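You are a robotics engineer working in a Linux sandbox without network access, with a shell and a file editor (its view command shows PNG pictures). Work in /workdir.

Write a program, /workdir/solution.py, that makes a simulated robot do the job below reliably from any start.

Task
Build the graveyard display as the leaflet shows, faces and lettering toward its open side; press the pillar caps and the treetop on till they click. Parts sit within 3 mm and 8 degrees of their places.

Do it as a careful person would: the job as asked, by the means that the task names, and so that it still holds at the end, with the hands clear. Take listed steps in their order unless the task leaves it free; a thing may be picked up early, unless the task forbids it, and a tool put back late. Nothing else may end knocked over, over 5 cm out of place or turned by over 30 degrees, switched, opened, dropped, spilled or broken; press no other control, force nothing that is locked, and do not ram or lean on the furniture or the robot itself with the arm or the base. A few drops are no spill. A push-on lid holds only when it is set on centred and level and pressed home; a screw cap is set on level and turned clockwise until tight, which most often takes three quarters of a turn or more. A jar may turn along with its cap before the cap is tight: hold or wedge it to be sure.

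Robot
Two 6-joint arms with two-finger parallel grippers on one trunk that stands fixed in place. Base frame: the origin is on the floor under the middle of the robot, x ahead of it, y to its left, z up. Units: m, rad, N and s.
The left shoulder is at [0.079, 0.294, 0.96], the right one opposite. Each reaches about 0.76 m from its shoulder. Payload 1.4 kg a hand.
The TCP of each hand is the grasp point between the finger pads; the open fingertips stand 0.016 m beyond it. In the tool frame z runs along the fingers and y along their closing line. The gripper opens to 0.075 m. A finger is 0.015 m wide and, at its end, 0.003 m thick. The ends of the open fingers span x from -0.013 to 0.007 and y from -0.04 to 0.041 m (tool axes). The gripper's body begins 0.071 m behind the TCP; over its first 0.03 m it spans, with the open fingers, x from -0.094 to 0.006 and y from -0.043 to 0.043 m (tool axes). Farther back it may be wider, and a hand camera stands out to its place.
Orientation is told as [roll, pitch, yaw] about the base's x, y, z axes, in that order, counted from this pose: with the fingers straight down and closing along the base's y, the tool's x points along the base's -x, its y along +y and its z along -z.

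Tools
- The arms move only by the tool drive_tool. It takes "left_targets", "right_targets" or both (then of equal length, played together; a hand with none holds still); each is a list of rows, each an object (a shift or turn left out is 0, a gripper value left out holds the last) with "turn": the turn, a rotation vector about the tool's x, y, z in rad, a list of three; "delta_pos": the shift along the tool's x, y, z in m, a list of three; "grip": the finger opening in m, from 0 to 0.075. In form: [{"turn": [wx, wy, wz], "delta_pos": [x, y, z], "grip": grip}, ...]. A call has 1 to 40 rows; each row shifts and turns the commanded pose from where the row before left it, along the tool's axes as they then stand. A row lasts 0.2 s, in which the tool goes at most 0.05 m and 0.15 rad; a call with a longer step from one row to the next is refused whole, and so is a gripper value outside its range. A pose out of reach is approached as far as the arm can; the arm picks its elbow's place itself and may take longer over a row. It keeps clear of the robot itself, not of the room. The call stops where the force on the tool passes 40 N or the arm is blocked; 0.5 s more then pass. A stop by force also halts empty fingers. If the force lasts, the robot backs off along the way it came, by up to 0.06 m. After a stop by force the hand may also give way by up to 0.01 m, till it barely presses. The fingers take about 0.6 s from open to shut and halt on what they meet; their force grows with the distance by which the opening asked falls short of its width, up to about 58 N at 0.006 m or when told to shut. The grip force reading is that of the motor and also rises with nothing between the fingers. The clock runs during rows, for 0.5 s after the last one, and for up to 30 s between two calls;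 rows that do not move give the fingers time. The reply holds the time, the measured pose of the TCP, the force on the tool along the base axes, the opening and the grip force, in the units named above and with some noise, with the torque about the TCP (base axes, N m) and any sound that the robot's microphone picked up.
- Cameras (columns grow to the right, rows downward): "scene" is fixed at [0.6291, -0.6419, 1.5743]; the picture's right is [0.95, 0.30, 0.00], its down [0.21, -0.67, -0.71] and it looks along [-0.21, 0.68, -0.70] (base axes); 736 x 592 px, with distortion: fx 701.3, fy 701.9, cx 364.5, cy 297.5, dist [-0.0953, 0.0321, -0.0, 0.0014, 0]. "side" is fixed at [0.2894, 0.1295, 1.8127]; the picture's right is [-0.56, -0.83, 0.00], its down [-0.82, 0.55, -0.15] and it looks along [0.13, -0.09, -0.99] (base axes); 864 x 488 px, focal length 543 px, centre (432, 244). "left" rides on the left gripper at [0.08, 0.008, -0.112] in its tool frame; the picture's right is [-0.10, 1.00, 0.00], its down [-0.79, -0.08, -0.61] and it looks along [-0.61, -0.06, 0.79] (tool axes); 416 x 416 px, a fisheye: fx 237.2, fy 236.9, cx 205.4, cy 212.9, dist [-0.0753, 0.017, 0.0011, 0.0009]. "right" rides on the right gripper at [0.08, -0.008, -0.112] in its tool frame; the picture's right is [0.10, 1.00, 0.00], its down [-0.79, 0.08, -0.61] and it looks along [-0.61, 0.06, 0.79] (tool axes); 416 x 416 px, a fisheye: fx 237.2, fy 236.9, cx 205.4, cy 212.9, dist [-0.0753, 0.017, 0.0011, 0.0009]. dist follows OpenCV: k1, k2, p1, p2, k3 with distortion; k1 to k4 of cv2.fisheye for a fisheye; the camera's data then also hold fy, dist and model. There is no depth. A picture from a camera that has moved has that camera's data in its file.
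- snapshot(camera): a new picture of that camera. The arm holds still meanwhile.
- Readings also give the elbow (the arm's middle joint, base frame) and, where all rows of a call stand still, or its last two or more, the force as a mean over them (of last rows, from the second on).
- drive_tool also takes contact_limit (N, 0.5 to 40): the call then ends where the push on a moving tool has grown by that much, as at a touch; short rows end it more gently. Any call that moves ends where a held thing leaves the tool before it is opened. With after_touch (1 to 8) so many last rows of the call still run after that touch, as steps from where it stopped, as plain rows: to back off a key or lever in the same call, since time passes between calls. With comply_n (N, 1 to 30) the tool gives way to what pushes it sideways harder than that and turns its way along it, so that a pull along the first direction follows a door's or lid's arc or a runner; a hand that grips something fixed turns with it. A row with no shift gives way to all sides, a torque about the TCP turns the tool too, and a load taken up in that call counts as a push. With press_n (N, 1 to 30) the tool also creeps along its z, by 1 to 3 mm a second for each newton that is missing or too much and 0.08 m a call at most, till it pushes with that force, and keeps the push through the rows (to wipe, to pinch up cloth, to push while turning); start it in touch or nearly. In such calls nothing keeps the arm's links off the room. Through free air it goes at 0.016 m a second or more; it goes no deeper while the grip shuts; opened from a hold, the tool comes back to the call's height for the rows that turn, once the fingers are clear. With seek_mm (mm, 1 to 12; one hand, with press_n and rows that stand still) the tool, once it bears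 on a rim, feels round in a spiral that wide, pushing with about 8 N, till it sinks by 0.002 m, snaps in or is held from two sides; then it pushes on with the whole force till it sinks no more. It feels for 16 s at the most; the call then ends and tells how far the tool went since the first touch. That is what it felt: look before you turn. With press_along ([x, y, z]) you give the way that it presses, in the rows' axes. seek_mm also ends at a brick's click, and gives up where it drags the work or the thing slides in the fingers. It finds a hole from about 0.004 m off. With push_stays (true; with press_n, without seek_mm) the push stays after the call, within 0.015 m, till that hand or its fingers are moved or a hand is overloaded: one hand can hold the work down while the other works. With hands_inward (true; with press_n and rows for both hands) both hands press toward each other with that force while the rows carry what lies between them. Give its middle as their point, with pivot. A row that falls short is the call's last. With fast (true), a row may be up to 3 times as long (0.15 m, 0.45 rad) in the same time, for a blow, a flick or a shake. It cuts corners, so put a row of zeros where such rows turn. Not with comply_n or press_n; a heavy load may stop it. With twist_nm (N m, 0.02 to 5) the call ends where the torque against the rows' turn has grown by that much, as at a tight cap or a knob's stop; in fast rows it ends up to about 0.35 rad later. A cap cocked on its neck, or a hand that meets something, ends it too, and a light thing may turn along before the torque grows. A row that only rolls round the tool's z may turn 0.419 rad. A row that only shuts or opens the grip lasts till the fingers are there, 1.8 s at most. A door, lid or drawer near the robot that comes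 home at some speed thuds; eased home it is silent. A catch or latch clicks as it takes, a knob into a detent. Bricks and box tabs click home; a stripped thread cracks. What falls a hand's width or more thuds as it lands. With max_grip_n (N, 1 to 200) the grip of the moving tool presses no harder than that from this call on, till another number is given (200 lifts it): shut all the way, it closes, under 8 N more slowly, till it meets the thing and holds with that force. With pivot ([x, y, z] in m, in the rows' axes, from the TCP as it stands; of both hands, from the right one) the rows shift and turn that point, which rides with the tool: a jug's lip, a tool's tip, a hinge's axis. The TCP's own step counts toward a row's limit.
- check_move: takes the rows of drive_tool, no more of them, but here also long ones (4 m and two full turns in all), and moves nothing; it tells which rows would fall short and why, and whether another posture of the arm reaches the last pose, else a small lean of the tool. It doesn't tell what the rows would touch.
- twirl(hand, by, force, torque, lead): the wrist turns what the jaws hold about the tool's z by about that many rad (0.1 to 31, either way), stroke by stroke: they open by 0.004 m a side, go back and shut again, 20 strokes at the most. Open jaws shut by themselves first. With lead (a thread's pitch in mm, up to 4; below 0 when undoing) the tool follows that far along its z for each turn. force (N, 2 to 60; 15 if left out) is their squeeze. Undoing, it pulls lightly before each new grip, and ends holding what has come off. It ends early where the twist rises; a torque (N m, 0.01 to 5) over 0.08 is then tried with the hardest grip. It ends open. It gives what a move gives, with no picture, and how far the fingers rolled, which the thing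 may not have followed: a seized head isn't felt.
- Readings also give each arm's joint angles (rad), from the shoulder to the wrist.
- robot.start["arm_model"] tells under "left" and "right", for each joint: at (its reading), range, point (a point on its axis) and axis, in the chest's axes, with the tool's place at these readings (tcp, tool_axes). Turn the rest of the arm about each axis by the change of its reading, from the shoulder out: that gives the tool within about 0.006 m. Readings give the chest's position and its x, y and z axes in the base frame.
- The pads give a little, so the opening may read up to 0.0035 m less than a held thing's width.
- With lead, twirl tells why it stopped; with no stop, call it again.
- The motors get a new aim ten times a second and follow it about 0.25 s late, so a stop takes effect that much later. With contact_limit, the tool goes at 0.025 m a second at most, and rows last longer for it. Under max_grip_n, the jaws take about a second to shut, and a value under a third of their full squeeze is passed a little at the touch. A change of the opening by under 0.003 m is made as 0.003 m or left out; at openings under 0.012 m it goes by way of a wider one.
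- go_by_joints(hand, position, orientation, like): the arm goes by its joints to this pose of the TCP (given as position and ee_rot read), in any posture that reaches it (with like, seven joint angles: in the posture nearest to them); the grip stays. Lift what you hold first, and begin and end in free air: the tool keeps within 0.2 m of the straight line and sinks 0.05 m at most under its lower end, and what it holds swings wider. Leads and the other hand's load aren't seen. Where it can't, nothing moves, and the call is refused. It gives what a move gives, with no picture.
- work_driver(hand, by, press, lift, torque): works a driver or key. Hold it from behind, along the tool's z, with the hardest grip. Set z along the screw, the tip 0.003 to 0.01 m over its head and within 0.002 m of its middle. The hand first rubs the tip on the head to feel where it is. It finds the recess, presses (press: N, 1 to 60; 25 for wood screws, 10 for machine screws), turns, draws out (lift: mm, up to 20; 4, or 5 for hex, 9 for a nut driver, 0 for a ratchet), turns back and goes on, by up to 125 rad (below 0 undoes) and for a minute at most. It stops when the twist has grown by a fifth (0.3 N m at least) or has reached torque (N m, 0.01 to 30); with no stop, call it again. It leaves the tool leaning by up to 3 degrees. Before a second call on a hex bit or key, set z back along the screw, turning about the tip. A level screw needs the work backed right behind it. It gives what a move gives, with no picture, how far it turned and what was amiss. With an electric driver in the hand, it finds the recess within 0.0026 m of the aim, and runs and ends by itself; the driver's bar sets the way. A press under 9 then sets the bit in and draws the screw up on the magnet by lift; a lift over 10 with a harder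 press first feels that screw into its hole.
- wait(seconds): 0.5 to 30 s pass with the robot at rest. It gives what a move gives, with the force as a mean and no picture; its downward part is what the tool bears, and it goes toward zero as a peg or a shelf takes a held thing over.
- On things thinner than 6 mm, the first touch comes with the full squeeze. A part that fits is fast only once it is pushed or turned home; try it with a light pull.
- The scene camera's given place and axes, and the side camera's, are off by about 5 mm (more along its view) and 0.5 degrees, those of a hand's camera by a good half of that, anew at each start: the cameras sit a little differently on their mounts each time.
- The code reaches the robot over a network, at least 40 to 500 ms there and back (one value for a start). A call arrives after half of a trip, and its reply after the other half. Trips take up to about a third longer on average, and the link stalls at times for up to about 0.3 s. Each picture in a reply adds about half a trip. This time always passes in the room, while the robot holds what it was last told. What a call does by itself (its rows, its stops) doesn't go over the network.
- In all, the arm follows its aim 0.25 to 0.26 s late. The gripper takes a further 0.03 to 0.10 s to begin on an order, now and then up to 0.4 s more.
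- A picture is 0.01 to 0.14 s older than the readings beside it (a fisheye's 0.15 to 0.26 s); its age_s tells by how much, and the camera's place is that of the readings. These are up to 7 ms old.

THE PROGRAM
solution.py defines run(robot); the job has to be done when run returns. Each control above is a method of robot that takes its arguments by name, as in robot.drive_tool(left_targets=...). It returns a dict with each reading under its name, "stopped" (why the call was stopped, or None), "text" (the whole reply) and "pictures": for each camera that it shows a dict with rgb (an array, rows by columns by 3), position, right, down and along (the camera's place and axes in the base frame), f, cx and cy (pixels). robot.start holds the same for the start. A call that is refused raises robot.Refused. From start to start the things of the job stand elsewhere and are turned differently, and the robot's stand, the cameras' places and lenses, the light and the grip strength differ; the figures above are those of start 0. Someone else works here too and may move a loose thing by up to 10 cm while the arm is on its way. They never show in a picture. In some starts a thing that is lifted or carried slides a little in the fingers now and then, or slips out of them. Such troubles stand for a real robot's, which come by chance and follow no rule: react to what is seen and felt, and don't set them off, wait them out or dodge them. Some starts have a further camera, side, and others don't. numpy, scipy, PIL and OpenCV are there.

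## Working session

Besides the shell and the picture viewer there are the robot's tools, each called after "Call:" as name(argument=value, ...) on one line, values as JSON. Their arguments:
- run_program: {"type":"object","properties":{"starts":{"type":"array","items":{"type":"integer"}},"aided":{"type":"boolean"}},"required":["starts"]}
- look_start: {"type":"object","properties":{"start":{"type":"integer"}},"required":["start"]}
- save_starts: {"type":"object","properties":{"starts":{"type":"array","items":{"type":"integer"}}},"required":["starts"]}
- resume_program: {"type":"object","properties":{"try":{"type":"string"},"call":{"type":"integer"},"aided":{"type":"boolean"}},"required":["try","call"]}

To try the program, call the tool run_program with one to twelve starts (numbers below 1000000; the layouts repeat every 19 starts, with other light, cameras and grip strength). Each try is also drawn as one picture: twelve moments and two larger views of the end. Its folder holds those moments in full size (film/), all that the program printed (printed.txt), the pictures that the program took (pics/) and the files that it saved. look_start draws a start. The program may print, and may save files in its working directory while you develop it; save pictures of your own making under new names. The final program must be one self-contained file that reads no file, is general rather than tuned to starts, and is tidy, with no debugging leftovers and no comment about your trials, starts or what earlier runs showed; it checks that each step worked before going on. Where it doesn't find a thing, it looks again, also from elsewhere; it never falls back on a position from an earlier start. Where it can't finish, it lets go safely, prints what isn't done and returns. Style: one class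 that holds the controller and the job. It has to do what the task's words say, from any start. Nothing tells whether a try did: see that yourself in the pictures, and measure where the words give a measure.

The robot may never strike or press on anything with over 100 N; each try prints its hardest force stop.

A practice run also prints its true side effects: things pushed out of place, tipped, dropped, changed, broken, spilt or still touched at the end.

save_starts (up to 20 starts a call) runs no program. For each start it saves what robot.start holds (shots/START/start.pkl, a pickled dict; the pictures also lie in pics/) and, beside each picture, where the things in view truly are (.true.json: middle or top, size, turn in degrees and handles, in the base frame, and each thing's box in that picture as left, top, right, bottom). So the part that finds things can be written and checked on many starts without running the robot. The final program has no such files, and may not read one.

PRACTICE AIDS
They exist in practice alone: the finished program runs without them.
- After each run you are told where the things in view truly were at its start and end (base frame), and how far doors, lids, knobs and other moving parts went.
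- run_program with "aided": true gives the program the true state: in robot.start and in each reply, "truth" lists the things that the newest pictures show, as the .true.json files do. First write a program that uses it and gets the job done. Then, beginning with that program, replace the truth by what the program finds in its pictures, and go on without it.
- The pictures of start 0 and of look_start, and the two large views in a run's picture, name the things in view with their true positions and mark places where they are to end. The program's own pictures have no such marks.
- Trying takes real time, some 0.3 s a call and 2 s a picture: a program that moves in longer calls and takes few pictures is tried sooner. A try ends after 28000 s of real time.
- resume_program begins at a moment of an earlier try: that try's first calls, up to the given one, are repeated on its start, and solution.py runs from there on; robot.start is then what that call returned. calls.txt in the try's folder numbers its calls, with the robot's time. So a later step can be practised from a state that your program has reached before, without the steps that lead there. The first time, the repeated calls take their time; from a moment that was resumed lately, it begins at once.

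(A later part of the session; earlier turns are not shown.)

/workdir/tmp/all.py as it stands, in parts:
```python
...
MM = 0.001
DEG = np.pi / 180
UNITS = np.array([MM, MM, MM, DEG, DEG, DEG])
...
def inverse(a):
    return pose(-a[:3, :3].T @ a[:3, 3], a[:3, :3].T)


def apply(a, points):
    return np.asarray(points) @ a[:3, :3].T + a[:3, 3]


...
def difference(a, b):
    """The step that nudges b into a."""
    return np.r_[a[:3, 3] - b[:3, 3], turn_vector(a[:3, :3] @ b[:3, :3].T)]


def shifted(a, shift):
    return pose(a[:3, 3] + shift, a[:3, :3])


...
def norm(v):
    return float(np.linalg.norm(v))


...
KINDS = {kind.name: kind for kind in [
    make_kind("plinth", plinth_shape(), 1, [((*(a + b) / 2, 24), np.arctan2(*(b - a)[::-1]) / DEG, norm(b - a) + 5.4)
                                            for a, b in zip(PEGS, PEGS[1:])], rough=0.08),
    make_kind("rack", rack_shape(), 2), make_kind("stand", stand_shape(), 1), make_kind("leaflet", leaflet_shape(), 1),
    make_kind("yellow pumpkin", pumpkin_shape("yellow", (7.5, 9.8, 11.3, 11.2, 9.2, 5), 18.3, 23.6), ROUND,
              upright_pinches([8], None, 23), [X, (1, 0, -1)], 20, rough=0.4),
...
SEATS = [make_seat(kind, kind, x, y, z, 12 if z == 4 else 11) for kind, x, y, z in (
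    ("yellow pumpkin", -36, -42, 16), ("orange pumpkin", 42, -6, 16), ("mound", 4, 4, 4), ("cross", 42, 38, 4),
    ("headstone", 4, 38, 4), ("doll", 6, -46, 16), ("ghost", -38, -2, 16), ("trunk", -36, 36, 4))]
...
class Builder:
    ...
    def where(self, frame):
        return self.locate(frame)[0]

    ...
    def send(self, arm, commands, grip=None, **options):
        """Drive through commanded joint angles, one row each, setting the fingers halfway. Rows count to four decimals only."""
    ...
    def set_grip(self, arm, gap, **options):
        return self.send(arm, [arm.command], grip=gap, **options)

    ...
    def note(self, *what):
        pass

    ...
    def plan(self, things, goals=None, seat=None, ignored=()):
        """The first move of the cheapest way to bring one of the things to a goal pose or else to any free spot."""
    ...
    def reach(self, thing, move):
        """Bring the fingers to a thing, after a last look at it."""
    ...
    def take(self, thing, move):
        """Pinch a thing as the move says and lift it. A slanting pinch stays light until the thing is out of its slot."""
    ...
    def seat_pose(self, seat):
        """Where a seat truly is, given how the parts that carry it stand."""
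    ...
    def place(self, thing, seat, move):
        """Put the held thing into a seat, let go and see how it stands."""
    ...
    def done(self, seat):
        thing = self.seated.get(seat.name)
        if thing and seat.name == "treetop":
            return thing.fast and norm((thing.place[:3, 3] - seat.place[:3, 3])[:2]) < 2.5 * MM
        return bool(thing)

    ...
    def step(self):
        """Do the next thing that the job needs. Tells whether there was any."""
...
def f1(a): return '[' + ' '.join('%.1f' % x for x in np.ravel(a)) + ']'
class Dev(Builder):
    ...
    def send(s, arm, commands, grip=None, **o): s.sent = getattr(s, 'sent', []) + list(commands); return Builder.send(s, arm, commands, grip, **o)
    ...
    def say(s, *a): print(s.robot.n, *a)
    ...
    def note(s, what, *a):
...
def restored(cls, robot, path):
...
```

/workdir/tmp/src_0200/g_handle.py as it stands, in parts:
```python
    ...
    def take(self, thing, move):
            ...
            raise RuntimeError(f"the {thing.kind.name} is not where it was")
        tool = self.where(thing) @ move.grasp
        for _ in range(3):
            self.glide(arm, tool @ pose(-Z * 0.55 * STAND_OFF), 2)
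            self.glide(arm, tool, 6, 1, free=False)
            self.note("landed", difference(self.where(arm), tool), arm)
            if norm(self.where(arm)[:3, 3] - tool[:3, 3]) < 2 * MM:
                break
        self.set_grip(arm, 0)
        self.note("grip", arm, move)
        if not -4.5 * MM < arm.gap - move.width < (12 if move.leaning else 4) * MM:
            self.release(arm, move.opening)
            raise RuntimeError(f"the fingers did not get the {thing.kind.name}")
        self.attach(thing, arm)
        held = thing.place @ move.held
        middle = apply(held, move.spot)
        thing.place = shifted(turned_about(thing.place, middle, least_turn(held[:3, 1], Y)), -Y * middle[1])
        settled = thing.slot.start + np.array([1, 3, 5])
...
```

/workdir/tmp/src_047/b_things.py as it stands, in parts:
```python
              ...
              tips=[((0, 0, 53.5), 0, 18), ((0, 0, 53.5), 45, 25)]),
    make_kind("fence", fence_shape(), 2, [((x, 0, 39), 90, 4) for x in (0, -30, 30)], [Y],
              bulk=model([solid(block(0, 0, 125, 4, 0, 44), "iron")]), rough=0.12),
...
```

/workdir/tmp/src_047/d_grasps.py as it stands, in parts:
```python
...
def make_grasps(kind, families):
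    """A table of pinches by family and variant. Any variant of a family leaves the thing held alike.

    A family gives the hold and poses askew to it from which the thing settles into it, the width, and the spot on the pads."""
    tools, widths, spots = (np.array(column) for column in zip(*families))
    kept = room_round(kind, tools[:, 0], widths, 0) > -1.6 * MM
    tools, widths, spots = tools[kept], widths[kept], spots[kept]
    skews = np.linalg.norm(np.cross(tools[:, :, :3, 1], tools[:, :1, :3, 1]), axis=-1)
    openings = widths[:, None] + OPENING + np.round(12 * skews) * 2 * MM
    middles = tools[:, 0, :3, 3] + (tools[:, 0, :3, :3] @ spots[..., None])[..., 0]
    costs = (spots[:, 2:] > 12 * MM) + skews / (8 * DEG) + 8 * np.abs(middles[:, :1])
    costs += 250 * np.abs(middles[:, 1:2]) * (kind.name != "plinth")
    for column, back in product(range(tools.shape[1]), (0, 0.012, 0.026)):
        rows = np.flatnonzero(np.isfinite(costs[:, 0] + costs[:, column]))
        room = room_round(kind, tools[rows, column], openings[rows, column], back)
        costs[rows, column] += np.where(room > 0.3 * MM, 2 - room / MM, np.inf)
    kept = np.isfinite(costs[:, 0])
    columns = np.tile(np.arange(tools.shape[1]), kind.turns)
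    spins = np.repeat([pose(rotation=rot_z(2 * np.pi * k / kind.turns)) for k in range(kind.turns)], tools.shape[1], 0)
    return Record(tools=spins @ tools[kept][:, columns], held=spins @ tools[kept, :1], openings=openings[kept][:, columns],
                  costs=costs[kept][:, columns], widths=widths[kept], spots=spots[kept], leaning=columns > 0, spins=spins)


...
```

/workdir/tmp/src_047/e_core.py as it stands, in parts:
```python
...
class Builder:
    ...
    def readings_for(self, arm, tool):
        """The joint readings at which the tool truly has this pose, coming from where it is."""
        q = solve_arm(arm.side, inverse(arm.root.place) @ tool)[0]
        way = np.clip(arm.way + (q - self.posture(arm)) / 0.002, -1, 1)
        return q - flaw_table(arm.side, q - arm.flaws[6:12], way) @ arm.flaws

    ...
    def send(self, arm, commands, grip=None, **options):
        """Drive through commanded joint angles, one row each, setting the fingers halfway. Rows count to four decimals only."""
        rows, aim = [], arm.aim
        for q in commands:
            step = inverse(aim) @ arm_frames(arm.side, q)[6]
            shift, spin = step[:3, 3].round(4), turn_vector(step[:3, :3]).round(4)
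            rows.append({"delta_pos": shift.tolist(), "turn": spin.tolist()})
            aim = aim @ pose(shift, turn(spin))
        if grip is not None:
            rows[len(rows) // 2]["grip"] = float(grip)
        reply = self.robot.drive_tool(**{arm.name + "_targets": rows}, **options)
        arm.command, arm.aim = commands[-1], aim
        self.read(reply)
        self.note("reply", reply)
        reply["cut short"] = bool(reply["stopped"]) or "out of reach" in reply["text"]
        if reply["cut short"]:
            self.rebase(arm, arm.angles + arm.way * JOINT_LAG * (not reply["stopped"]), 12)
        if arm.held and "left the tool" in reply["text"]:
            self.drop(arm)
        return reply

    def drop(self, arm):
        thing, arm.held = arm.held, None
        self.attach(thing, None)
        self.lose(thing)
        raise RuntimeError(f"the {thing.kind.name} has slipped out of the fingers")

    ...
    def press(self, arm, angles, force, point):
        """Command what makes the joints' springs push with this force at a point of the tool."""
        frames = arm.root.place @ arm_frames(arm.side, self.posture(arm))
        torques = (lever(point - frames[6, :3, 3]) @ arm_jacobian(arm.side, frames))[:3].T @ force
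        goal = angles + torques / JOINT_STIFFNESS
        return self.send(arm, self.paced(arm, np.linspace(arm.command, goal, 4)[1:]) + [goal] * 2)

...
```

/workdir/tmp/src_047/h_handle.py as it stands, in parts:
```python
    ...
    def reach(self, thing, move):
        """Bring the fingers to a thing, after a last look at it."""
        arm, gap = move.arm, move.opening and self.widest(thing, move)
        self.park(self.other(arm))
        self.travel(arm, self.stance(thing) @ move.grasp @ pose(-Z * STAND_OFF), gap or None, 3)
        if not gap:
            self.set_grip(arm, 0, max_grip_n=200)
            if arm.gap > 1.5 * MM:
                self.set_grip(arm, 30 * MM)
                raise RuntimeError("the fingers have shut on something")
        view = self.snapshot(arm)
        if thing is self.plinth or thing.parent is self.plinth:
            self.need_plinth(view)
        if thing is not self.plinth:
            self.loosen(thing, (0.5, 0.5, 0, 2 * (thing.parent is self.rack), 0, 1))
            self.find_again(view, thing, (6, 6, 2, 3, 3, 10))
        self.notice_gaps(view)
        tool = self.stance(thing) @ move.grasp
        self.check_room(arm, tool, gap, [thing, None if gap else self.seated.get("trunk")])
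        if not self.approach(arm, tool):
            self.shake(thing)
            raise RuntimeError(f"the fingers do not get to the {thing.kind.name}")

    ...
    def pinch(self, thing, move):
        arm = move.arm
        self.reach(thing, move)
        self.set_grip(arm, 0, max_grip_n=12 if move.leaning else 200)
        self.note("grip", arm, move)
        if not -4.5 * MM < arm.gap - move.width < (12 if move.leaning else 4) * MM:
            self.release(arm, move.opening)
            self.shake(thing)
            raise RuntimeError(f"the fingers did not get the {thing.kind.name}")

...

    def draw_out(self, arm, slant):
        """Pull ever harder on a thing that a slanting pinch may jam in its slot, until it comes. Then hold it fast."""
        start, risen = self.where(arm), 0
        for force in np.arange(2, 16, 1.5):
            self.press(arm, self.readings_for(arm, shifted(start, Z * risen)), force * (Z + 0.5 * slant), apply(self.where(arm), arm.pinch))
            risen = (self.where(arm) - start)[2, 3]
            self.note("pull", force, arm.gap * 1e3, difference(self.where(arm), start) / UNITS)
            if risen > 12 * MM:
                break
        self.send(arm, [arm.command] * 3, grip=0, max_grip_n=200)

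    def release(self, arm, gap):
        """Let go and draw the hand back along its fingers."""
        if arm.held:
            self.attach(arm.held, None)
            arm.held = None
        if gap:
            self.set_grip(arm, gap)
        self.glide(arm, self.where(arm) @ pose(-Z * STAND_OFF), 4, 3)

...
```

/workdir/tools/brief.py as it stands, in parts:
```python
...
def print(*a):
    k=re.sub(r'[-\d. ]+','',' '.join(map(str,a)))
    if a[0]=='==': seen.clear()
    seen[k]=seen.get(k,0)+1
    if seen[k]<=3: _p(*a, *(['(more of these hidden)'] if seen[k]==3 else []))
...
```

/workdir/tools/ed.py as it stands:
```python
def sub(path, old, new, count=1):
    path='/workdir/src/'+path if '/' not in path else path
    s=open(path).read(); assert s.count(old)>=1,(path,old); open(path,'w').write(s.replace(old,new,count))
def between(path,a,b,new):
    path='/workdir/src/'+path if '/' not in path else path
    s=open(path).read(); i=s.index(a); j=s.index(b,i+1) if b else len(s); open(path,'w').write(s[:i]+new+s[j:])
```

```bash
cd /workdir; cat tmp/r.py; cat tmp/main.py; cat tools/mk.sh; grep -h -A8 "PLAN.*fence.*lean True" runs/047_start{104,105,142}/printed.txt | grep -E "PLAN|grip|pull|!" | cut -c1-120 | tail -42
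```

```text
def run(robot):
    import traceback
    s=restored(Dev,robot,STATE); s.pics=PICS
    try: s.build()
    except Exception: print(traceback.format_exc(-3))
    s.say('END t',s.robot.t,'cpu %.0f'%time.process_time(),'mem',resource.getrusage(0).ru_maxrss//1000)
    print('\n'*3000)
def run(robot):
    import traceback
    s=begin(robot); s.pics=False
    try: s.build()
    except BaseException: print(traceback.format_exc(-3))
    s.say('END t',s.robot.t,'cpu %.0f'%time.process_time(),'real %.0f'%(time.time()-T0),'mem',resource.getrusage(0).ru_maxrss//1000)
    print('\n'*3000)
#!/bin/bash
cd /workdir; (echo "import os; os.environ['OPENBLAS_NUM_THREADS']='1'"; cat src/[a-y]_*.py tools/dev.py $1) > /workdir/solution.py; python -m pyflakes solution.py 2>/dev/null | grep -i undefined; python -c "import ast;ast.parse(open('/workdir/solution.py').read())"
508   pull 5.00 6.50 [-0.2 0.6 3.4 -0.0 0.3 0.2]
509   ! stopped in row 5 (left hand): the arm was blocked; the commanded pose is now the measured one ['stopped in row 5
509   pull 6.50 6.00 [-2.3 0.1 2.3 -0.1 1.0 0.4]
396 PLAN t887 cpu65 back fence [609.0 243.6] left cost 4.9 to back fence tilts 33 30 w4 z39 lean True
401   grip 4.1 of 4.0, 15.2 N
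402   pull 2.00 4.10 [-0.0 -0.1 0.2 -0.1 0.0 0.1]
403   pull 3.50 3.80 [-0.0 -0.6 0.3 -0.1 -0.1 0.2]
404   pull 5.00 3.80 [-0.2 -1.0 0.7 -0.2 -0.3 0.1]
405   pull 6.50 3.60 [-0.2 -0.9 5.2 -0.5 0.1 0.3]
406   pull 8.00 3.60 [13.8 -7.5 42.5 -4.5 -4.7 -0.4]
424 PLAN t938 cpu68 left fence [647.1 242.6] left cost 3.4 to left fence tilts 22 10 w4 z39 lean True
430   grip 5.3 of 4.0, 11.9 N
431   pull 2.00 5.00 [-0.4 0.1 0.7 -0.0 0.1 0.0]
432   pull 3.50 5.00 [-0.1 0.3 1.2 0.0 0.1 0.1]
433   pull 5.00 5.00 [0.0 0.5 1.2 0.1 -0.1 0.1]
434   pull 6.50 5.00 [0.3 0.3 6.4 0.1 -0.2 0.1]
435   pull 8.00 3.60 [33.0 -2.7 49.7 -0.5 -8.9 -0.3]
456 PLAN t1001 cpu70 right fence [685.3 241.7] left cost 4.7 to right fence tilts 32 20 w4 z39 lean True
461   grip 7.4 of 4.0, 35.3 N
462   pull 2.00 7.20 [-0.0 -0.0 1.4 -0.1 0.1 0.1]
463   pull 3.50 7.00 [0.3 0.1 2.2 -0.1 0.1 0.1]
464   pull 5.00 6.70 [-0.5 0.3 2.4 -0.2 0.0 0.3]
465   pull 6.50 6.00 [-0.2 0.1 4.1 -0.2 -0.0 0.2]
466   pull 8.00 6.00 [-0.1 -0.4 8.7 -0.2 0.2 0.2]
466 PLAN t1015 cpu83 back fence [609.6 199.3] left cost 3.0 to back fence tilts 41 40 w4 z39 lean True
471   grip 3.5 of 4.0, 15.6 N
472   pull 2.00 3.50 [-0.3 -0.1 0.3 -0.1 0.0 -0.1]
473   pull 3.50 3.50 [0.4 -1.6 8.3 -0.8 -0.0 -0.1]
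474   pull 5.00 3.50 [7.6 -4.6 19.9 -1.8 -2.0 -0.3]
492 PLAN t1059 cpu85 left fence [647.7 199.1] left cost 3.5 to left fence tilts 28 20 w4 z39 lean True
497   grip 5.4 of 4.0, 9.8 N
498   pull 2.00 5.10 [-1.0 0.3 0.9 -0.0 0.2 0.1]
499   pull 3.50 4.30 [-1.7 0.5 3.3 -0.1 0.5 0.1]
500   pull 5.00 4.30 [-1.7 0.2 8.3 -0.1 0.8 0.0]
501   pull 6.50 3.80 [26.5 -4.8 39.7 -1.2 -6.6 -0.3]
519 PLAN t1105 cpu88 right fence [685.8 199.0] left cost 5.0 to right fence tilts 39 30 w4 z39 lean True
524   grip 11.6 of 4.0, 12.1 N
525   pull 2.00 6.50 [-7.6 0.1 1.4 -0.2 2.0 0.2]
526   pull 3.50 6.20 [-7.6 -0.2 3.8 -0.3 2.1 0.1]
527   pull 5.00 6.20 [-7.0 0.2 5.4 -0.3 2.0 0.2]
528   ! stopped in row 5 (left hand): the arm was blocked; the commanded pose is now the measured one ['stopped in row 5
528   pull 6.50 4.10 [-12.5 0.1 4.9 -0.5 3.5 0.4]
```

```bash
cd /workdir; PYTHONPATH=tools python - <<'E'
from ed import *
sub('src/h_handle.py','''        self.set_grip(arm, 0, max_grip_n=12 if move.leaning else 200)
        self.note("grip", arm, move)
        if not -4.5 * MM < arm.gap - move.width < (12 if move.leaning else 4) * MM:''','''        self.set_grip(arm, move.width - 0.9 * MM if move.leaning else 0)
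        self.note("grip", arm, move)
        if not max(move.width - 4.5 * MM, 1.2 * MM) < arm.gap < move.width + (12 if move.leaning else 4) * MM:''')
sub('src/h_handle.py','''self.set_grip(arm, 0, max_grip_n=200)
            if arm.gap''','''self.set_grip(arm, 0)
            if arm.gap''')
sub('src/h_handle.py','''self.send(arm, [arm.command] * 3, grip=0, max_grip_n=200)''','''self.send(arm, [arm.command] * 3, grip=0)''')
sub('src/h_handle.py','''self.note("pull", force, arm.gap * 1e3,''','''self.note("pull", force, arm.gap * 1e3, arm.squeeze,''')
E
cat > tmp/r3.py <<'E'
def run(robot):
    import traceback
    s=restored(Dev,robot,STATE); s.pics=False
    try:
        for a in s.arms: s.send(a,[a.command],max_grip_n=200)
        for _ in range(STEPS): s.step()
    except Exception: print(traceback.format_exc(-2))
    s.say('END t',s.robot.t)
    print('\n'*3000)
E
cat > tools/res3.sh <<'E'
#!/bin/bash
# res3.sh RUN CALL STEPS : a few steps only
cd /workdir; (printf "STATE='/workdir/runs/$1/state_%04d.pkl'; STEPS=${3:-1}\n" $2; cat tmp/r3.py) > tmp/r2.py; ls runs/$1/state_$(printf %04d $2).pkl && tools/mk.sh tmp/r2.py
E
chmod +x tools/res3.sh; tools/res3.sh 047_start121 601 2
```

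```text
runs/047_start121/state_0601.pkl
```

Call:
resume_program(try="047_start121", call=601)

```text
start 121: the program ran to its end; ended at 1435 s after 15 calls; force stops 0; side effects: none; picture: runs/048_start121/film.png
truly, at the start (base frame, m): display plinth middle [0.609, 0.001, 0.753], turned -40.0 degrees; stone pillar middle [0.35, 0.056, 0.772], turned 129.0 degrees; stone pillar middle [0.537, 0.31, 0.772], turned -75.0 degrees; stone pillar middle [0.496, -0.08, 0.772], turned -39.0 degrees; stone pillar middle [0.377, 0.105, 0.772], turned 14.0 degrees; fence panel middle [0.516, 0.17, 0.766], turned -45.0 degrees; fence panel middle [0.489, 0.143, 0.766], turned -45.0 degrees; fence panel middle [0.462, 0.116, 0.766], turned -45.0 degrees; headstone middle [0.564, 0.166, 0.767], turned 111.0 degrees; stone cross middle [0.771, -0.135, 0.773], turned -45.0 degrees; tree trunk middle [0.81, -0.173, 0.78], turned -45.0 degrees; moss mound middle [0.427, -0.088, 0.753], turned -79.0 degrees; orange model pumpkin middle [0.559, -0.238, 0.755], turned 52.0 degrees; yellow model pumpkin middle [0.621, -0.224, 0.752], turned 99.0 degrees; model ghost middle [0.448, 0.022, 0.76], turned 160.0 degrees; tiny doll middle [0.581, -0.19, 0.762], turned 87.0 degrees
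truly, at the end (base frame, m): display plinth middle [0.488, -0.083, 0.753], turned -41.0 degrees; stone pillar middle [0.495, -0.179, 0.776], turned 49.0 degrees; stone pillar middle [0.392, -0.091, 0.776], turned -130.0 degrees; stone pillar middle [0.584, -0.076, 0.776], turned -41.0 degrees; stone pillar middle [0.48, 0.013, 0.776], turned -41.0 degrees; fence panel middle [0.518, 0.171, 0.766], turned -45.0 degrees; fence panel middle [0.545, 0.209, 0.742], turned -46.0 degrees; fence panel middle [0.532, -0.032, 0.778], turned -40.0 degrees; headstone middle [0.516, -0.057, 0.771], turned -40.0 degrees; stone cross middle [0.544, -0.081, 0.773], turned -40.0 degrees; tree trunk middle [0.484, -0.032, 0.779], turned 22.0 degrees; moss mound middle [0.493, -0.082, 0.757], turned 139.0 degrees; orange model pumpkin middle [0.515, -0.115, 0.771], turned -95.0 degrees; yellow model pumpkin middle [0.432, -0.092, 0.768], turned 116.0 degrees; model ghost middle [0.458, -0.06, 0.776], turned -41.0 degrees; tiny doll middle [0.461, -0.124, 0.778], turned -38.0 degrees
```

```bash
cd /workdir; head -30 runs/048_start121/printed.txt | cut -c1-170; tail -16 runs/048_start121/calls.txt | cut -c1-220
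```

```text
603 PLAN t1401 cpu2 left fence [491.0 142.1] right cost 4.1 to left fence tilts 28 10 w4 z39 lean True
606   fence q0.38 s2.1 b0.60 
608   landed [-0.8 -0.5 -0.9 -0.1 0.2 0.1] [-3.2 -4.5 0.6]
609   grip 5.8 of 4.0, 29.9 N
610   pull 2.00 5.80 29.30 [0.2 0.2 1.6 0.1 0.0 0.0]
611   pull 3.50 5.80 29.00 [0.5 0.3 2.4 0.0 -0.0 -0.0]
612   pull 5.00 5.70 28.40 [0.7 0.1 3.1 0.0 -0.0 -0.0]
613   pull 6.50 5.60 29.00 [1.1 -0.0 3.8 0.1 -0.1 -0.1]
614   ! stopped in row 5 (right hand): the arm was blocked; the commanded pose is now the measured one ['stopped in row 5 (right hand): the arm was blocked; the commanded
614   pull 8.00 5.60 27.50 [-0.4 -0.9 2.3 -0.2 0.3 -0.0]
615   ! stopped in row 5 (right hand): the arm was blocked; the commanded pose is now the measured one ['stopped in row 5 (right hand): the arm was blocked; the commanded
615   pull 9.50 5.30 19.80 [-1.2 -1.4 3.1 -0.7 0.1 -0.1]
616   ! stopped in row 5 (right hand): the held thing left the tool; the commanded pose is now the measured one ['stopped in row 5 (right hand): the held thing left the t
Traceback (most recent call last):
  File "solution.py", line 1385, in send
    self.drop(arm)
    ~~~~~~~~~^^^^^
  File "solution.py", line 1392, in drop
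    raise RuntimeError(f"the {thing.kind.name} has slipped out of the fingers")
RuntimeError: the fence has slipped out of the fingers

616 END t 1434.5








601 1398.5 s snapshot
602 1399.7 s drive_tool
603 1400.6 s drive_tool
604 1406.9 s drive_tool
605 1414.3 s drive_tool
606 1414.5 s snapshot
607 1416.2 s drive_tool
608 1418.7 s drive_tool
609 1420.5 s drive_tool
610 1422.3 s drive_tool
611 1424.1 s drive_tool
612 1425.8 s drive_tool
613 1427.6 s drive_tool
614 1429.9 s drive_tool
615 1432.1 s drive_tool
616 1434.5 s drive_tool
```

```bash
cd /workdir; for f in runs/04[3457]_*/printed.txt; do grep -A16 -E "PLAN.* fence \[68.*lean True" $f | grep -E "PLAN|grip|pull|!|held|TROUBLE" | cut -c1-110 | awk -v f=$f 'NR==1{print f} {print}' ; done | sed 's/stopped in row//; s/the commanded.*//' | head -90
```

```text
runs/044_start10/printed.txt
603 PLAN t1427 cpu85 right fence [684.1 240.3] left cost 4.6 to right fence tilts 32 20 w4 z39 lean True
608   grip 5.9 of 4.0, 17.2 N
609   pull 5.00 6.10 [0.6 -0.3 1.8 -0.1 -0.2 -0.0]
610   pull 6.50 3.60 [29.2 -3.1 47.2 -0.7 -8.6 -0.5]
613   fence q0.43 s1.8 b1.00 err[7.5 -3.1 -0.5] held [14.2 -0.0 51.7]
613 PLAN t1451 cpu86 right fence [694.1 235.5] left cost 2.3 to right fence tilts 30 16 w4 z40 lean False
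615   fence q0.30 s3.7 b1.00 err[-0.6 -0.1 -4.1] held [10.1 -0.1 54.3]
618   fence q0.35 s0.9 b1.00 err[0.1 -0.6 -4.2] held [11.3 -0.1 54.2]
runs/047_start104/printed.txt
500 PLAN t1189 cpu89 right fence [687.1 201.8] left cost 5.1 to right fence tilts 39 30 w4 z39 lean True
505   grip 7.8 of 4.0, 33.6 N
506   pull 2.00 7.50 [0.2 0.1 1.9 -0.0 0.2 0.1]
507   pull 3.50 7.00 [0.1 0.5 2.7 0.0 0.3 0.1]
508   pull 5.00 6.50 [-0.2 0.6 3.4 -0.0 0.3 0.2]
509   !  5 (left hand): the arm was blocked; 
509   pull 6.50 6.00 [-2.3 0.1 2.3 -0.1 1.0 0.4]
510   !  5 (left hand): the arm was blocked; 
510   pull 8.00 5.40 [-3.0 0.5 1.9 -0.1 1.1 0.5]
511   pull 9.50 3.60 [43.1 -7.5 73.6 -1.9 -13.4 -1.5]
514   fence q0.28 s0.6 b1.00  held [14.8 0.0 40.3]
514 PLAN t1221 cpu89 right fence [700.0 202.7] left cost 1.2 to right fence tilts 38 31 w4 z39 lean False
516   fence q0.25 s0.7 b1.00  held [14.6 -0.1 40.1]
runs/047_start105/printed.txt
456 PLAN t1001 cpu70 right fence [685.3 241.7] left cost 4.7 to right fence tilts 32 20 w4 z39 lean True
461   grip 7.4 of 4.0, 35.3 N
462   pull 2.00 7.20 [-0.0 -0.0 1.4 -0.1 0.1 0.1]
463   pull 3.50 7.00 [0.3 0.1 2.2 -0.1 0.1 0.1]
464   pull 5.00 6.70 [-0.5 0.3 2.4 -0.2 0.0 0.3]
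465   pull 6.50 6.00 [-0.2 0.1 4.1 -0.2 -0.0 0.2]
466   pull 8.00 6.00 [-0.1 -0.4 8.7 -0.2 0.2 0.2]
467   pull 9.50 3.60 [45.4 -3.7 81.7 -0.9 -13.9 -0.6]
470   fence q0.50 s0.5 b1.00  held [11.4 0.0 44.6]
472   fence q0.40 s0.5 b1.00  held [11.6 0.0 44.4]
475   fence q0.38 s0.8 b1.00  held [11.5 0.0 44.5]
runs/047_start142/printed.txt
519 PLAN t1105 cpu88 right fence [685.8 199.0] left cost 5.0 to right fence tilts 39 30 w4 z39 lean True
524   grip 11.6 of 4.0, 12.1 N
525   pull 2.00 6.50 [-7.6 0.1 1.4 -0.2 2.0 0.2]
526   pull 3.50 6.20 [-7.6 -0.2 3.8 -0.3 2.1 0.1]
527   pull 5.00 6.20 [-7.0 0.2 5.4 -0.3 2.0 0.2]
528   !  5 (left hand): the arm was blocked; 
528   pull 6.50 4.10 [-12.5 0.1 4.9 -0.5 3.5 0.4]
529   !  5 (left hand): the arm was blocked; 
529   pull 8.00 4.10 [-13.9 -0.3 5.6 -0.8 3.5 0.6]
530   pull 9.50 3.50 [46.7 -7.5 77.6 -1.8 -14.7 -1.5]
533   fence q0.25 s0.5 b1.00  held [19.2 0.0 44.1]
535   fence q0.29 s0.6 b1.00  held [18.9 0.1 44.6]
```

```bash
cd /workdir; PYTHONPATH=tools python - <<'E'
from ed import *
sub('src/b_things.py','''[((x, 0, 39), 90, 4) for x in (0, -30, 30)], [Y],''','''[((x, 0, z), 90, 4) for x in (0, -30, 30) for z in (39, 43.5)], [Y],''')
sub('src/d_grasps.py','''    costs += 250 * np.abs(middles[:, 1:2]) * (kind.name != "plinth")
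''','''    shallow = middles[:, 2:] > kind.shape.corners[:, 2].max() - MM
    costs += 250 * np.abs(middles[:, 1:2]) * (kind.name != "plinth") + 0.6 * shallow + (skews / np.where(shallow, 0.48, 0.3)) ** 6
''')
sub('src/h_handle.py','move.width - 0.9 * MM if','move.width - 0.7 * MM if')
sub('src/h_handle.py','for force in np.arange(2, 16, 1.5):','for force in np.arange(2, 14):')
E
tools/res3.sh 047_start121 601 2
```

```text
runs/047_start121/state_0601.pkl
```

Call:
resume_program(try="047_start121", call=601)

```text
start 121: the program ran to its end; ended at 1430 s after 13 calls; force stops 0; side effects: yard fence is still touched; picture: runs/049_start121/film.png
truly, at the start (base frame, m): display plinth middle [0.609, 0.001, 0.753], turned -40.0 degrees; stone pillar middle [0.35, 0.056, 0.772], turned 129.0 degrees; stone pillar middle [0.537, 0.31, 0.772], turned -75.0 degrees; stone pillar middle [0.496, -0.08, 0.772], turned -39.0 degrees; stone pillar middle [0.377, 0.105, 0.772], turned 14.0 degrees; fence panel middle [0.516, 0.17, 0.766], turned -45.0 degrees; fence panel middle [0.489, 0.143, 0.766], turned -45.0 degrees; fence panel middle [0.462, 0.116, 0.766], turned -45.0 degrees; headstone middle [0.564, 0.166, 0.767], turned 111.0 degrees; stone cross middle [0.771, -0.135, 0.773], turned -45.0 degrees; tree trunk middle [0.81, -0.173, 0.78], turned -45.0 degrees; moss mound middle [0.427, -0.088, 0.753], turned -79.0 degrees; orange model pumpkin middle [0.559, -0.238, 0.755], turned 52.0 degrees; yellow model pumpkin middle [0.621, -0.224, 0.752], turned 99.0 degrees; model ghost middle [0.448, 0.022, 0.76], turned 160.0 degrees; tiny doll middle [0.581, -0.19, 0.762], turned 87.0 degrees
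truly, at the end (base frame, m): display plinth middle [0.488, -0.083, 0.753], turned -41.0 degrees; stone pillar middle [0.495, -0.179, 0.776], turned 49.0 degrees; stone pillar middle [0.392, -0.091, 0.776], turned -130.0 degrees; stone pillar middle [0.584, -0.076, 0.776], turned -41.0 degrees; stone pillar middle [0.48, 0.013, 0.776], turned -41.0 degrees; fence panel middle [0.518, 0.171, 0.766], turned -45.0 degrees; fence panel middle [0.507, 0.161, 0.799], turned -45.0 degrees; fence panel middle [0.532, -0.032, 0.778], turned -40.0 degrees; headstone middle [0.516, -0.057, 0.771], turned -40.0 degrees; stone cross middle [0.544, -0.081, 0.773], turned -40.0 degrees; tree trunk middle [0.484, -0.032, 0.779], turned 22.0 degrees; moss mound middle [0.493, -0.082, 0.757], turned 139.0 degrees; orange model pumpkin middle [0.515, -0.115, 0.771], turned -95.0 degrees; yellow model pumpkin middle [0.432, -0.092, 0.768], turned 116.0 degrees; model ghost middle [0.458, -0.06, 0.776], turned -41.0 degrees; tiny doll middle [0.461, -0.124, 0.778], turned -38.0 degrees
```

```bash
cd /workdir; head -70 runs/049_start121/printed.txt | cut -c1-150 | grep -v "^$" | grep -vE "pillar|plinth"
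```

```text
603 PLAN t1401 cpu2 left fence [491.0 142.1] right cost 5.9 to left fence tilts 28 10 w4 z44 lean True
606   fence q0.41 s2.2 b0.59 
608   landed [-0.3 -0.9 -0.7 0.1 0.0 0.2] [-2.4 -2.4 -0.1]
609   grip 5.0 of 4.0, 15.2 N
610   pull 2 4.80 13.50 [-0.1 -0.7 0.6 -0.1 0.0 -0.0]
611   pull 3 4.60 14.10 [-0.2 -0.9 2.3 -0.2 0.1 -0.0]
612   pull 4 4.60 13.80 [0.2 -0.7 5.3 -0.1 0.1 -0.1]
613   pull 5 4.80 14.10 [0.7 0.1 8.7 0.1 -0.2 -0.1]
614   ! stopped in row 4 (right hand): the held thing left the tool; the commanded pose is now the measured one ['stopped in row 4 (right hand): the h
Traceback (most recent call last):
  File "solution.py", line 1386, in send
    self.drop(arm)
    ~~~~~~~~~^^^^^
  File "solution.py", line 1393, in drop
    raise RuntimeError(f"the {thing.kind.name} has slipped out of the fingers")
RuntimeError: the fence has slipped out of the fingers
614 END t 1429.7
```

```bash
cd /workdir; PYTHONPATH=tools python - <<'E'
from ed import *
between('src/h_handle.py','    def draw_out(self, arm, slant):','    def release(','''    def draw_out(self, arm, slant):
        """Pull ever harder on a thing that a slanting pinch may jam in its slot, until it comes. Then hold it fast.

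        As the thing rises the hand moves the way that lets it lean into line with the fingers."""
        start, risen = self.where(arm), 0
        for force in np.arange(2, 14):
            aim = shifted(start, Z * risen - slant * min(4 * risen, 0.025))
            self.press(arm, self.readings_for(arm, aim), force * Z, apply(self.where(arm), arm.pinch))
            risen = max((self.where(arm) - start)[2, 3], 0)
            self.note("pull", force, arm.gap * 1e3, arm.squeeze, difference(self.where(arm), start) / UNITS)
            if risen > 12 * MM:
                break
        self.send(arm, [arm.command] * 3, grip=0)

''')
sub('src/e_core.py','''        if arm.held and "left the tool" in reply["text"]:
            self.drop(arm)
''','''        if arm.held and "left the tool" in reply["text"] and self.set_grip(arm, 0) and arm.held and arm.gap < 1.2 * MM:
            self.drop(arm)
''')
E
grep -n "def between" -A8 tools/ed.py; tools/res3.sh 047_start121 601 2
```

```text
4:def between(path,a,b,new):
5-    path='/workdir/src/'+path if '/' not in path else path
6-    s=open(path).read(); i=s.index(a); j=s.index(b,i+1) if b else len(s); open(path,'w').write(s[:i]+new+s[j:])
runs/047_start121/state_0601.pkl
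```

Call:
resume_program(try="047_start121", call=601)

```text
start 121: the program ran to its end; ended at 1486 s after 43 calls; force stops 0; side effects: none; picture: runs/050_start121/film.png
truly, at the start (base frame, m): display plinth middle [0.609, 0.001, 0.753], turned -40.0 degrees; stone pillar middle [0.35, 0.056, 0.772], turned 129.0 degrees; stone pillar middle [0.537, 0.31, 0.772], turned -75.0 degrees; stone pillar middle [0.496, -0.08, 0.772], turned -39.0 degrees; stone pillar middle [0.377, 0.105, 0.772], turned 14.0 degrees; fence panel middle [0.516, 0.17, 0.766], turned -45.0 degrees; fence panel middle [0.489, 0.143, 0.766], turned -45.0 degrees; fence panel middle [0.462, 0.116, 0.766], turned -45.0 degrees; headstone middle [0.564, 0.166, 0.767], turned 111.0 degrees; stone cross middle [0.771, -0.135, 0.773], turned -45.0 degrees; tree trunk middle [0.81, -0.173, 0.78], turned -45.0 degrees; moss mound middle [0.427, -0.088, 0.753], turned -79.0 degrees; orange model pumpkin middle [0.559, -0.238, 0.755], turned 52.0 degrees; yellow model pumpkin middle [0.621, -0.224, 0.752], turned 99.0 degrees; model ghost middle [0.448, 0.022, 0.76], turned 160.0 degrees; tiny doll middle [0.581, -0.19, 0.762], turned 87.0 degrees
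truly, at the end (base frame, m): display plinth middle [0.488, -0.083, 0.753], turned -41.0 degrees; stone pillar middle [0.495, -0.179, 0.776], turned 49.0 degrees; stone pillar middle [0.392, -0.091, 0.776], turned -131.0 degrees; stone pillar middle [0.584, -0.076, 0.776], turned -41.0 degrees; stone pillar middle [0.48, 0.012, 0.776], turned -40.0 degrees; fence panel middle [0.545, 0.201, 0.742], turned -48.0 degrees; fence panel middle [0.436, -0.04, 0.778], turned -131.0 degrees; fence panel middle [0.532, -0.032, 0.778], turned -40.0 degrees; headstone middle [0.516, -0.057, 0.771], turned -40.0 degrees; stone cross middle [0.544, -0.081, 0.773], turned -40.0 degrees; tree trunk middle [0.484, -0.032, 0.779], turned 22.0 degrees; moss mound middle [0.493, -0.082, 0.757], turned 139.0 degrees; orange model pumpkin middle [0.515, -0.115, 0.771], turned -95.0 degrees; yellow model pumpkin middle [0.432, -0.092, 0.768], turned 116.0 degrees; model ghost middle [0.458, -0.06, 0.776], turned -41.0 degrees; tiny doll middle [0.461, -0.124, 0.778], turned -38.0 degrees
```

```bash
cd /workdir; head -90 runs/050_start121/printed.txt | cut -c1-150 | grep -v "^$" | grep -vE "pillar|plinth"
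```

```text
603 PLAN t1401 cpu1 left fence [491.0 142.1] right cost 5.9 to left fence tilts 28 10 w4 z44 lean True
606   fence q0.37 s1.7 b0.58 
608   landed [-0.9 -0.6 -0.5 0.0 0.1 0.1] [-1.9 -2.9 0.0]
609   grip 5.1 of 4.0, 19.9 N
610   pull 2 4.50 15.10 [-1.0 -1.4 1.6 -0.4 0.4 -0.0]
611   pull 3 4.50 15.80 [-1.0 -1.8 1.7 -0.2 0.2 -0.1]
612   pull 4 4.60 14.60 [-0.6 -2.1 1.8 0.1 -0.1 -0.1]
613   pull 5 4.50 15.20 [-0.7 -2.0 6.5 0.3 -0.3 -0.1]
614   ! stopped in row 5 (right hand): the held thing left the tool; the commanded pose is now the measured one ['stopped in row 5 (right hand): the h
615   pull 6 3.20 49.80 [10.2 10.8 42.4 5.1 -4.8 -0.0]
618   fence q0.20 s1.2 b1.00  held [6.8 0.0 54.8]
620   fence q0.24 s1.6 b1.00  held [6.3 0.0 56.7]
622   hover [0.1 0.6 8.1] aside [0.0 0.0] F 0.05
623   fence q0.21 s1.3 b1.00  held [5.5 0.0 56.8]
625   hover [0.2 0.2 1.4] aside [0.0 0.0] F -0.2
626   try [-0.5 -0.2 -6.6] aside [0.0 0.0] F 0.2
631   fence q0.20 s1.2 b1.00  held [6.1 0.0 56.6]
631   down [0.4 0.1 1.4] aside [0.0 0.0] F 3.75
634   fence q0.12 s1.1 b0.31 
634 PLACED left fence [0.7 -0.4 -0.1 0.1 -1.5 -0.2] True
634 PLAN t1464 cpu4 right fence [518.1 169.0] right cost 8.4 to right fence tilts 37 20 w4 z44 lean True
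636   fence q0.41 s1.6 b0.64 
638   landed [-0.5 0.4 -1.5 0.1 0.1 0.3] [-1.1 -2.0 0.6]
639   grip 5.8 of 4.0, 25.2 N
640   pull 2 4.60 14.40 [-3.5 -3.2 2.2 -0.9 1.2 -0.1]
641   pull 3 4.60 15.00 [-3.6 -3.3 3.0 -0.3 0.6 -0.1]
642   pull 4 4.60 15.10 [-3.8 -3.2 3.6 -0.0 0.5 -0.2]
643   ! stopped in row 5 (right hand): the held thing left the tool; the commanded pose is now the measured one ['stopped in row 5 (right hand): the h
Traceback (most recent call last):
  File "solution.py", line 1386, in send
    self.drop(arm)
    ~~~~~~~~~^^^^^
  File "solution.py", line 1393, in drop
    raise RuntimeError(f"the {thing.kind.name} has slipped out of the fingers")
RuntimeError: the fence has slipped out of the fingers
644 END t 1486.0
```

```bash
cd /workdir; cat > tmp/p1.py <<'E'
class Pull(Dev):
    def pinch(s, thing, move):
        arm = move.arm
        s.reach(thing, move)
        s.set_grip(arm, V['gap'] * MM, max_grip_n=V['cap'])
        s.note("grip", arm, move)
    def draw_out(self, arm, slant):
        start = self.where(arm); inward = -slant / norm(slant); lean = norm(slant)
        def tell(tag, force): d = difference(self.where(arm), start); self.say(f'  {tag} F{force:.1f} gap {arm.gap*1e3:.1f} G{arm.squeeze:.0f} in {d[:3]@inward*1e3:.1f} up {d[2]*1e3:.1f} rot {norm(d[3:])/DEG:.1f}')
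        def ramp(base, first, until):
            risen = (self.where(arm) - base)[2, 3]
            for force in np.arange(first, 12, V['step']):
                self.press(arm, self.readings_for(arm, shifted(base, Z * risen)), force * (Z + V['out'] * slant), apply(self.where(arm), arm.pinch))
                risen = (self.where(arm) - base)[2, 3]; tell('pull', force)
                if risen > until: return risen
        risen = ramp(start, 2.5, V['rise'] * MM)
        if risen < 12 * MM:
            base = shifted(start, inward * 0.035 * (lean - 0.14) * V['in'])
            self.press(arm, self.readings_for(arm, shifted(base, Z * risen)), V['keep'] * Z, apply(self.where(arm), arm.pinch)); tell('lean', V['keep'])
            ramp(base, V['keep'] + V['step'], 14 * MM)
        self.send(arm, [arm.command] * 3, grip=0, max_grip_n=200); tell('shut', 0)
def run(robot):
    import traceback
    k = KINDS['fence']; k.pinches = [((x, 0, V['z']), 90, 4) for x in (0, -30, 30)]
    s=restored(Pull,robot,STATE); s.pics=False
    try:
        for a in s.arms: s.send(a,[a.command],max_grip_n=200)
        for i in range(N):
            seat = next(x for x in SEATS if not s.done(x))
            things = [t for t in s.parts if t.kind is k and t not in s.seated.values()]
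            move = s.plan(things, s.seat_pose(seat)[None], seat); s.note('plan', move.thing, seat.name, move)
            s.take(move.thing, move); s.say('expected', f1(inverse(move.held)[:3, 3] * 1e3), 'slip', f1(difference(inverse(move.thing.place), move.held) / UNITS))
            if i < N - 1: s.place(move.thing, move.seat, move)
    except Exception: print(traceback.format_exc(-1))
    s.say('END t',s.robot.t)
    print('\n'*3000)
E
cat > tools/pull.sh <<'E'
#!/bin/bash
cd /workdir; (printf "STATE='/workdir/runs/$1/state_%04d.pkl'; N=$3\nV=dict(gap=3.3,cap=200,step=1,out=0.5,rise=5,keep=2,z=43.5,**{'in':1});V.update($4)\n" $2; cat tmp/p1.py) > tmp/r2.py; tools/mk.sh tmp/r2.py
E
chmod +x tools/pull.sh; sed -i 's/(skews \/ np.where(shallow, 0.48, 0.3)) \*\* 6/0 * (skews \/ np.where(shallow, 0.48, 0.3)) ** 6/' src/d_grasps.py; tools/pull.sh 047_start121 601 2 "z=42"
cat > tools/last.sh <<'E'
#!/bin/bash
cd /workdir; d=$(ls -d runs/[0-9]*_* | tail -1); echo $d; head -${1:-120} $d/printed.txt | grep -v "^$" | grep -vE "${2:-pillar|plinth|hover|try|down| fence q}" | sed 's/; the commanded.*//' | cut -c1-140
E
chmod +x tools/last.sh
```

```text
(no output)
```

Call:
resume_program(try="047_start121", call=601)

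```text
start 121: the program ran to its end; ended at 1597 s after 107 calls; force stops 0; side effects: yard fence is still touched; picture: runs/051_start121/film.png
truly, at the start (base frame, m): display plinth middle [0.609, 0.001, 0.753], turned -40.0 degrees; stone pillar middle [0.35, 0.056, 0.772], turned 129.0 degrees; stone pillar middle [0.537, 0.31, 0.772], turned -75.0 degrees; stone pillar middle [0.496, -0.08, 0.772], turned -39.0 degrees; stone pillar middle [0.377, 0.105, 0.772], turned 14.0 degrees; fence panel middle [0.516, 0.17, 0.766], turned -45.0 degrees; fence panel middle [0.489, 0.143, 0.766], turned -45.0 degrees; fence panel middle [0.462, 0.116, 0.766], turned -45.0 degrees; headstone middle [0.564, 0.166, 0.767], turned 111.0 degrees; stone cross middle [0.771, -0.135, 0.773], turned -45.0 degrees; tree trunk middle [0.81, -0.173, 0.78], turned -45.0 degrees; moss mound middle [0.427, -0.088, 0.753], turned -79.0 degrees; orange model pumpkin middle [0.559, -0.238, 0.755], turned 52.0 degrees; yellow model pumpkin middle [0.621, -0.224, 0.752], turned 99.0 degrees; model ghost middle [0.448, 0.022, 0.76], turned 160.0 degrees; tiny doll middle [0.581, -0.19, 0.762], turned 87.0 degrees
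truly, at the end (base frame, m): display plinth middle [0.488, -0.082, 0.753], turned -41.0 degrees; stone pillar middle [0.495, -0.178, 0.776], turned 49.0 degrees; stone pillar middle [0.392, -0.089, 0.776], turned -131.0 degrees; stone pillar middle [0.584, -0.076, 0.776], turned -41.0 degrees; stone pillar middle [0.481, 0.013, 0.776], turned -41.0 degrees; fence panel middle [0.516, 0.17, 0.766], turned -45.0 degrees; fence panel middle [0.446, -0.027, 0.849], turned -132.0 degrees; fence panel middle [0.533, -0.031, 0.778], turned -41.0 degrees; headstone middle [0.516, -0.056, 0.771], turned -40.0 degrees; stone cross middle [0.545, -0.081, 0.773], turned -40.0 degrees; tree trunk middle [0.485, -0.031, 0.779], turned 22.0 degrees; moss mound middle [0.494, -0.081, 0.757], turned 139.0 degrees; orange model pumpkin middle [0.516, -0.114, 0.771], turned -96.0 degrees; yellow model pumpkin middle [0.433, -0.09, 0.768], turned 116.0 degrees; model ghost middle [0.459, -0.059, 0.776], turned -42.0 degrees; tiny doll middle [0.461, -0.123, 0.778], turned -38.0 degrees
```

```bash
cd /workdir; tools/last.sh
```

```text
runs/051_start121
603 PLAN t1401 cpu1 left fence [491.0 142.1] right cost 4.1 to left fence tilts 28 10 w4 z42 lean True
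608   landed [-0.9 -0.6 -1.1 0.3 0.1 0.2] [-3.1 -4.2 -0.1]
609   grip 4.8 of 4.0, 15.2 N
610   pull F2.5 gap 4.8 G15 in -0.6 up 1.1 rot 0.2
611   pull F3.5 gap 4.6 G14 in -0.4 up 2.8 rot 0.1
612   pull F4.5 gap 4.6 G14 in -0.5 up 3.8 rot 0.1
613   pull F5.5 gap 4.8 G16 in -1.7 up 9.3 rot 0.4
614   ! stopped in row 5 (right hand): the held thing left the tool
615   lean F2.0 gap 3.6 G6 in 3.0 up 14.9 rot 1.6
616   pull F3.0 gap 3.6 G6 in -3.2 up 23.7 rot 3.0
617   shut F0.0 gap 3.6 G6 in -3.2 up 23.7 rot 3.0
619 expected [6.8 0.0 51.9] slip [-0.3 0.3 4.5 -0.8 -2.4 0.1]
Traceback (most recent call last):
  File "solution.py", line 2535, in insert
    raise RuntimeError(f"the {thing.kind.name} does not go in")
RuntimeError: the fence does not go in
708 END t 1596.8
```

```bash
cd /workdir; tools/pull.sh 047_start121 601 2 "z=39,gap=0,cap=12,step=0.7,rise=4.5"
```

```text
(no output)
```

Call:
resume_program(try="047_start121", call=601)

```text
start 121: the program ran to its end; ended at 1514 s after 58 calls; force stops 0; side effects: yard fence is still touched; picture: runs/052_start121/film.png
truly, at the start (base frame, m): display plinth middle [0.609, 0.001, 0.753], turned -40.0 degrees; stone pillar middle [0.35, 0.056, 0.772], turned 129.0 degrees; stone pillar middle [0.537, 0.31, 0.772], turned -75.0 degrees; stone pillar middle [0.496, -0.08, 0.772], turned -39.0 degrees; stone pillar middle [0.377, 0.105, 0.772], turned 14.0 degrees; fence panel middle [0.516, 0.17, 0.766], turned -45.0 degrees; fence panel middle [0.489, 0.143, 0.766], turned -45.0 degrees; fence panel middle [0.462, 0.116, 0.766], turned -45.0 degrees; headstone middle [0.564, 0.166, 0.767], turned 111.0 degrees; stone cross middle [0.771, -0.135, 0.773], turned -45.0 degrees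; tree trunk middle [0.81, -0.173, 0.78], turned -45.0 degrees; moss mound middle [0.427, -0.088, 0.753], turned -79.0 degrees; orange model pumpkin middle [0.559, -0.238, 0.755], turned 52.0 degrees; yellow model pumpkin middle [0.621, -0.224, 0.752], turned 99.0 degrees; model ghost middle [0.448, 0.022, 0.76], turned 160.0 degrees; tiny doll middle [0.581, -0.19, 0.762], turned 87.0 degrees
truly, at the end (base frame, m): display plinth middle [0.488, -0.083, 0.753], turned -41.0 degrees; stone pillar middle [0.495, -0.179, 0.776], turned 49.0 degrees; stone pillar middle [0.392, -0.091, 0.776], turned -131.0 degrees; stone pillar middle [0.584, -0.076, 0.776], turned -41.0 degrees; stone pillar middle [0.48, 0.013, 0.776], turned -40.0 degrees; fence panel middle [0.508, 0.167, 0.789], turned -50.0 degrees; fence panel middle [0.437, -0.039, 0.778], turned -130.0 degrees; fence panel middle [0.532, -0.032, 0.778], turned -41.0 degrees; headstone middle [0.516, -0.057, 0.771], turned -40.0 degrees; stone cross middle [0.544, -0.081, 0.773], turned -40.0 degrees; tree trunk middle [0.484, -0.032, 0.779], turned 22.0 degrees; moss mound middle [0.493, -0.082, 0.757], turned 139.0 degrees; orange model pumpkin middle [0.515, -0.115, 0.771], turned -95.0 degrees; yellow model pumpkin middle [0.432, -0.092, 0.768], turned 116.0 degrees; model ghost middle [0.458, -0.06, 0.776], turned -41.0 degrees; tiny doll middle [0.461, -0.124, 0.778], turned -38.0 degrees
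```

```bash
cd /workdir; tools/last.sh
```

```text
runs/052_start121
603 PLAN t1401 cpu1 left fence [491.0 142.1] right cost 4.1 to left fence tilts 28 10 w4 z39 lean True
608   landed [-1.0 -0.8 -0.3 0.1 -0.0 0.6] [-1.8 -2.9 0.0]
609   grip 6.1 of 4.0, 19.3 N
610   pull F2.5 gap 6.1 G19 in -0.5 up 1.3 rot 0.3
611   pull F3.2 gap 6.1 G19 in -0.5 up 1.3 rot 0.3
612   pull F3.9 gap 6.0 G18 in -0.5 up 2.0 rot 0.2
613   pull F4.6 gap 6.1 G11 in -0.8 up 3.3 rot 0.2
614   pull F5.3 gap 6.0 G10 in -0.7 up 9.0 rot 0.3
615   lean F2.0 gap 3.7 G8 in 9.3 up 8.2 rot 0.4
616   pull F2.7 gap 3.7 G8 in 8.5 up 8.2 rot 0.2
617   pull F3.4 gap 3.7 G8 in 7.9 up 9.9 rot 0.3
618   pull F4.1 gap 3.7 G8 in -6.8 up 25.1 rot 4.1
619   shut F0.0 gap 3.0 G50 in -10.4 up 28.7 rot 5.1
621 expected [6.3 0.0 48.9] slip [-0.6 0.2 1.8 -0.1 -1.6 -0.0]
637 PLACED left fence [0.7 -0.1 0.0 0.2 -0.5 0.3] True
637 PLAN t1472 cpu4 right fence [518.1 169.0] right cost 5.3 to right fence tilts 37 20 w4 z39 lean True
641   landed [-0.0 -0.1 -2.1 0.0 -0.2 0.1] [-3.6 -3.2 0.4]
644   landed [-0.2 -0.7 -0.2 0.3 -0.3 0.4] [-0.8 -1.2 0.5]
645   grip 9.7 of 4.0, 13.9 N
646   pull F2.5 gap 9.7 G14 in -0.3 up 1.4 rot 0.1
647   pull F3.2 gap 9.6 G13 in -0.4 up 1.9 rot 0.2
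648   pull F3.9 gap 9.5 G13 in -0.4 up 2.3 rot 0.2
649   pull F4.6 gap 9.5 G13 in -0.5 up 3.1 rot 0.3
650   pull F5.3 gap 9.2 G12 in -0.4 up 3.5 rot 0.3
651   pull F6.0 gap 9.2 G11 in -0.1 up 5.1 rot 0.3
652   lean F2.0 gap 9.5 G12 in 3.4 up 5.8 rot 2.3
653   pull F2.7 gap 9.2 G10 in 3.7 up 7.2 rot 2.1
654   pull F3.4 gap 8.9 G10 in 4.0 up 8.8 rot 2.0
655   pull F4.1 gap 8.7 G8 in 3.7 up 10.9 rot 2.1
656   pull F4.8 gap 8.5 G8 in 3.2 up 14.0 rot 2.2
657   shut F0.0 gap 8.5 G8 in 3.2 up 14.0 rot 2.2
658   lag [8.9 5.5 20.3 37.0 -45.4 0.2] s102
659 expected [12.8 0.0 47.1] slip [3.9 -0.4 -5.5 0.7 8.3 0.2]
659 END t 1513.5
```

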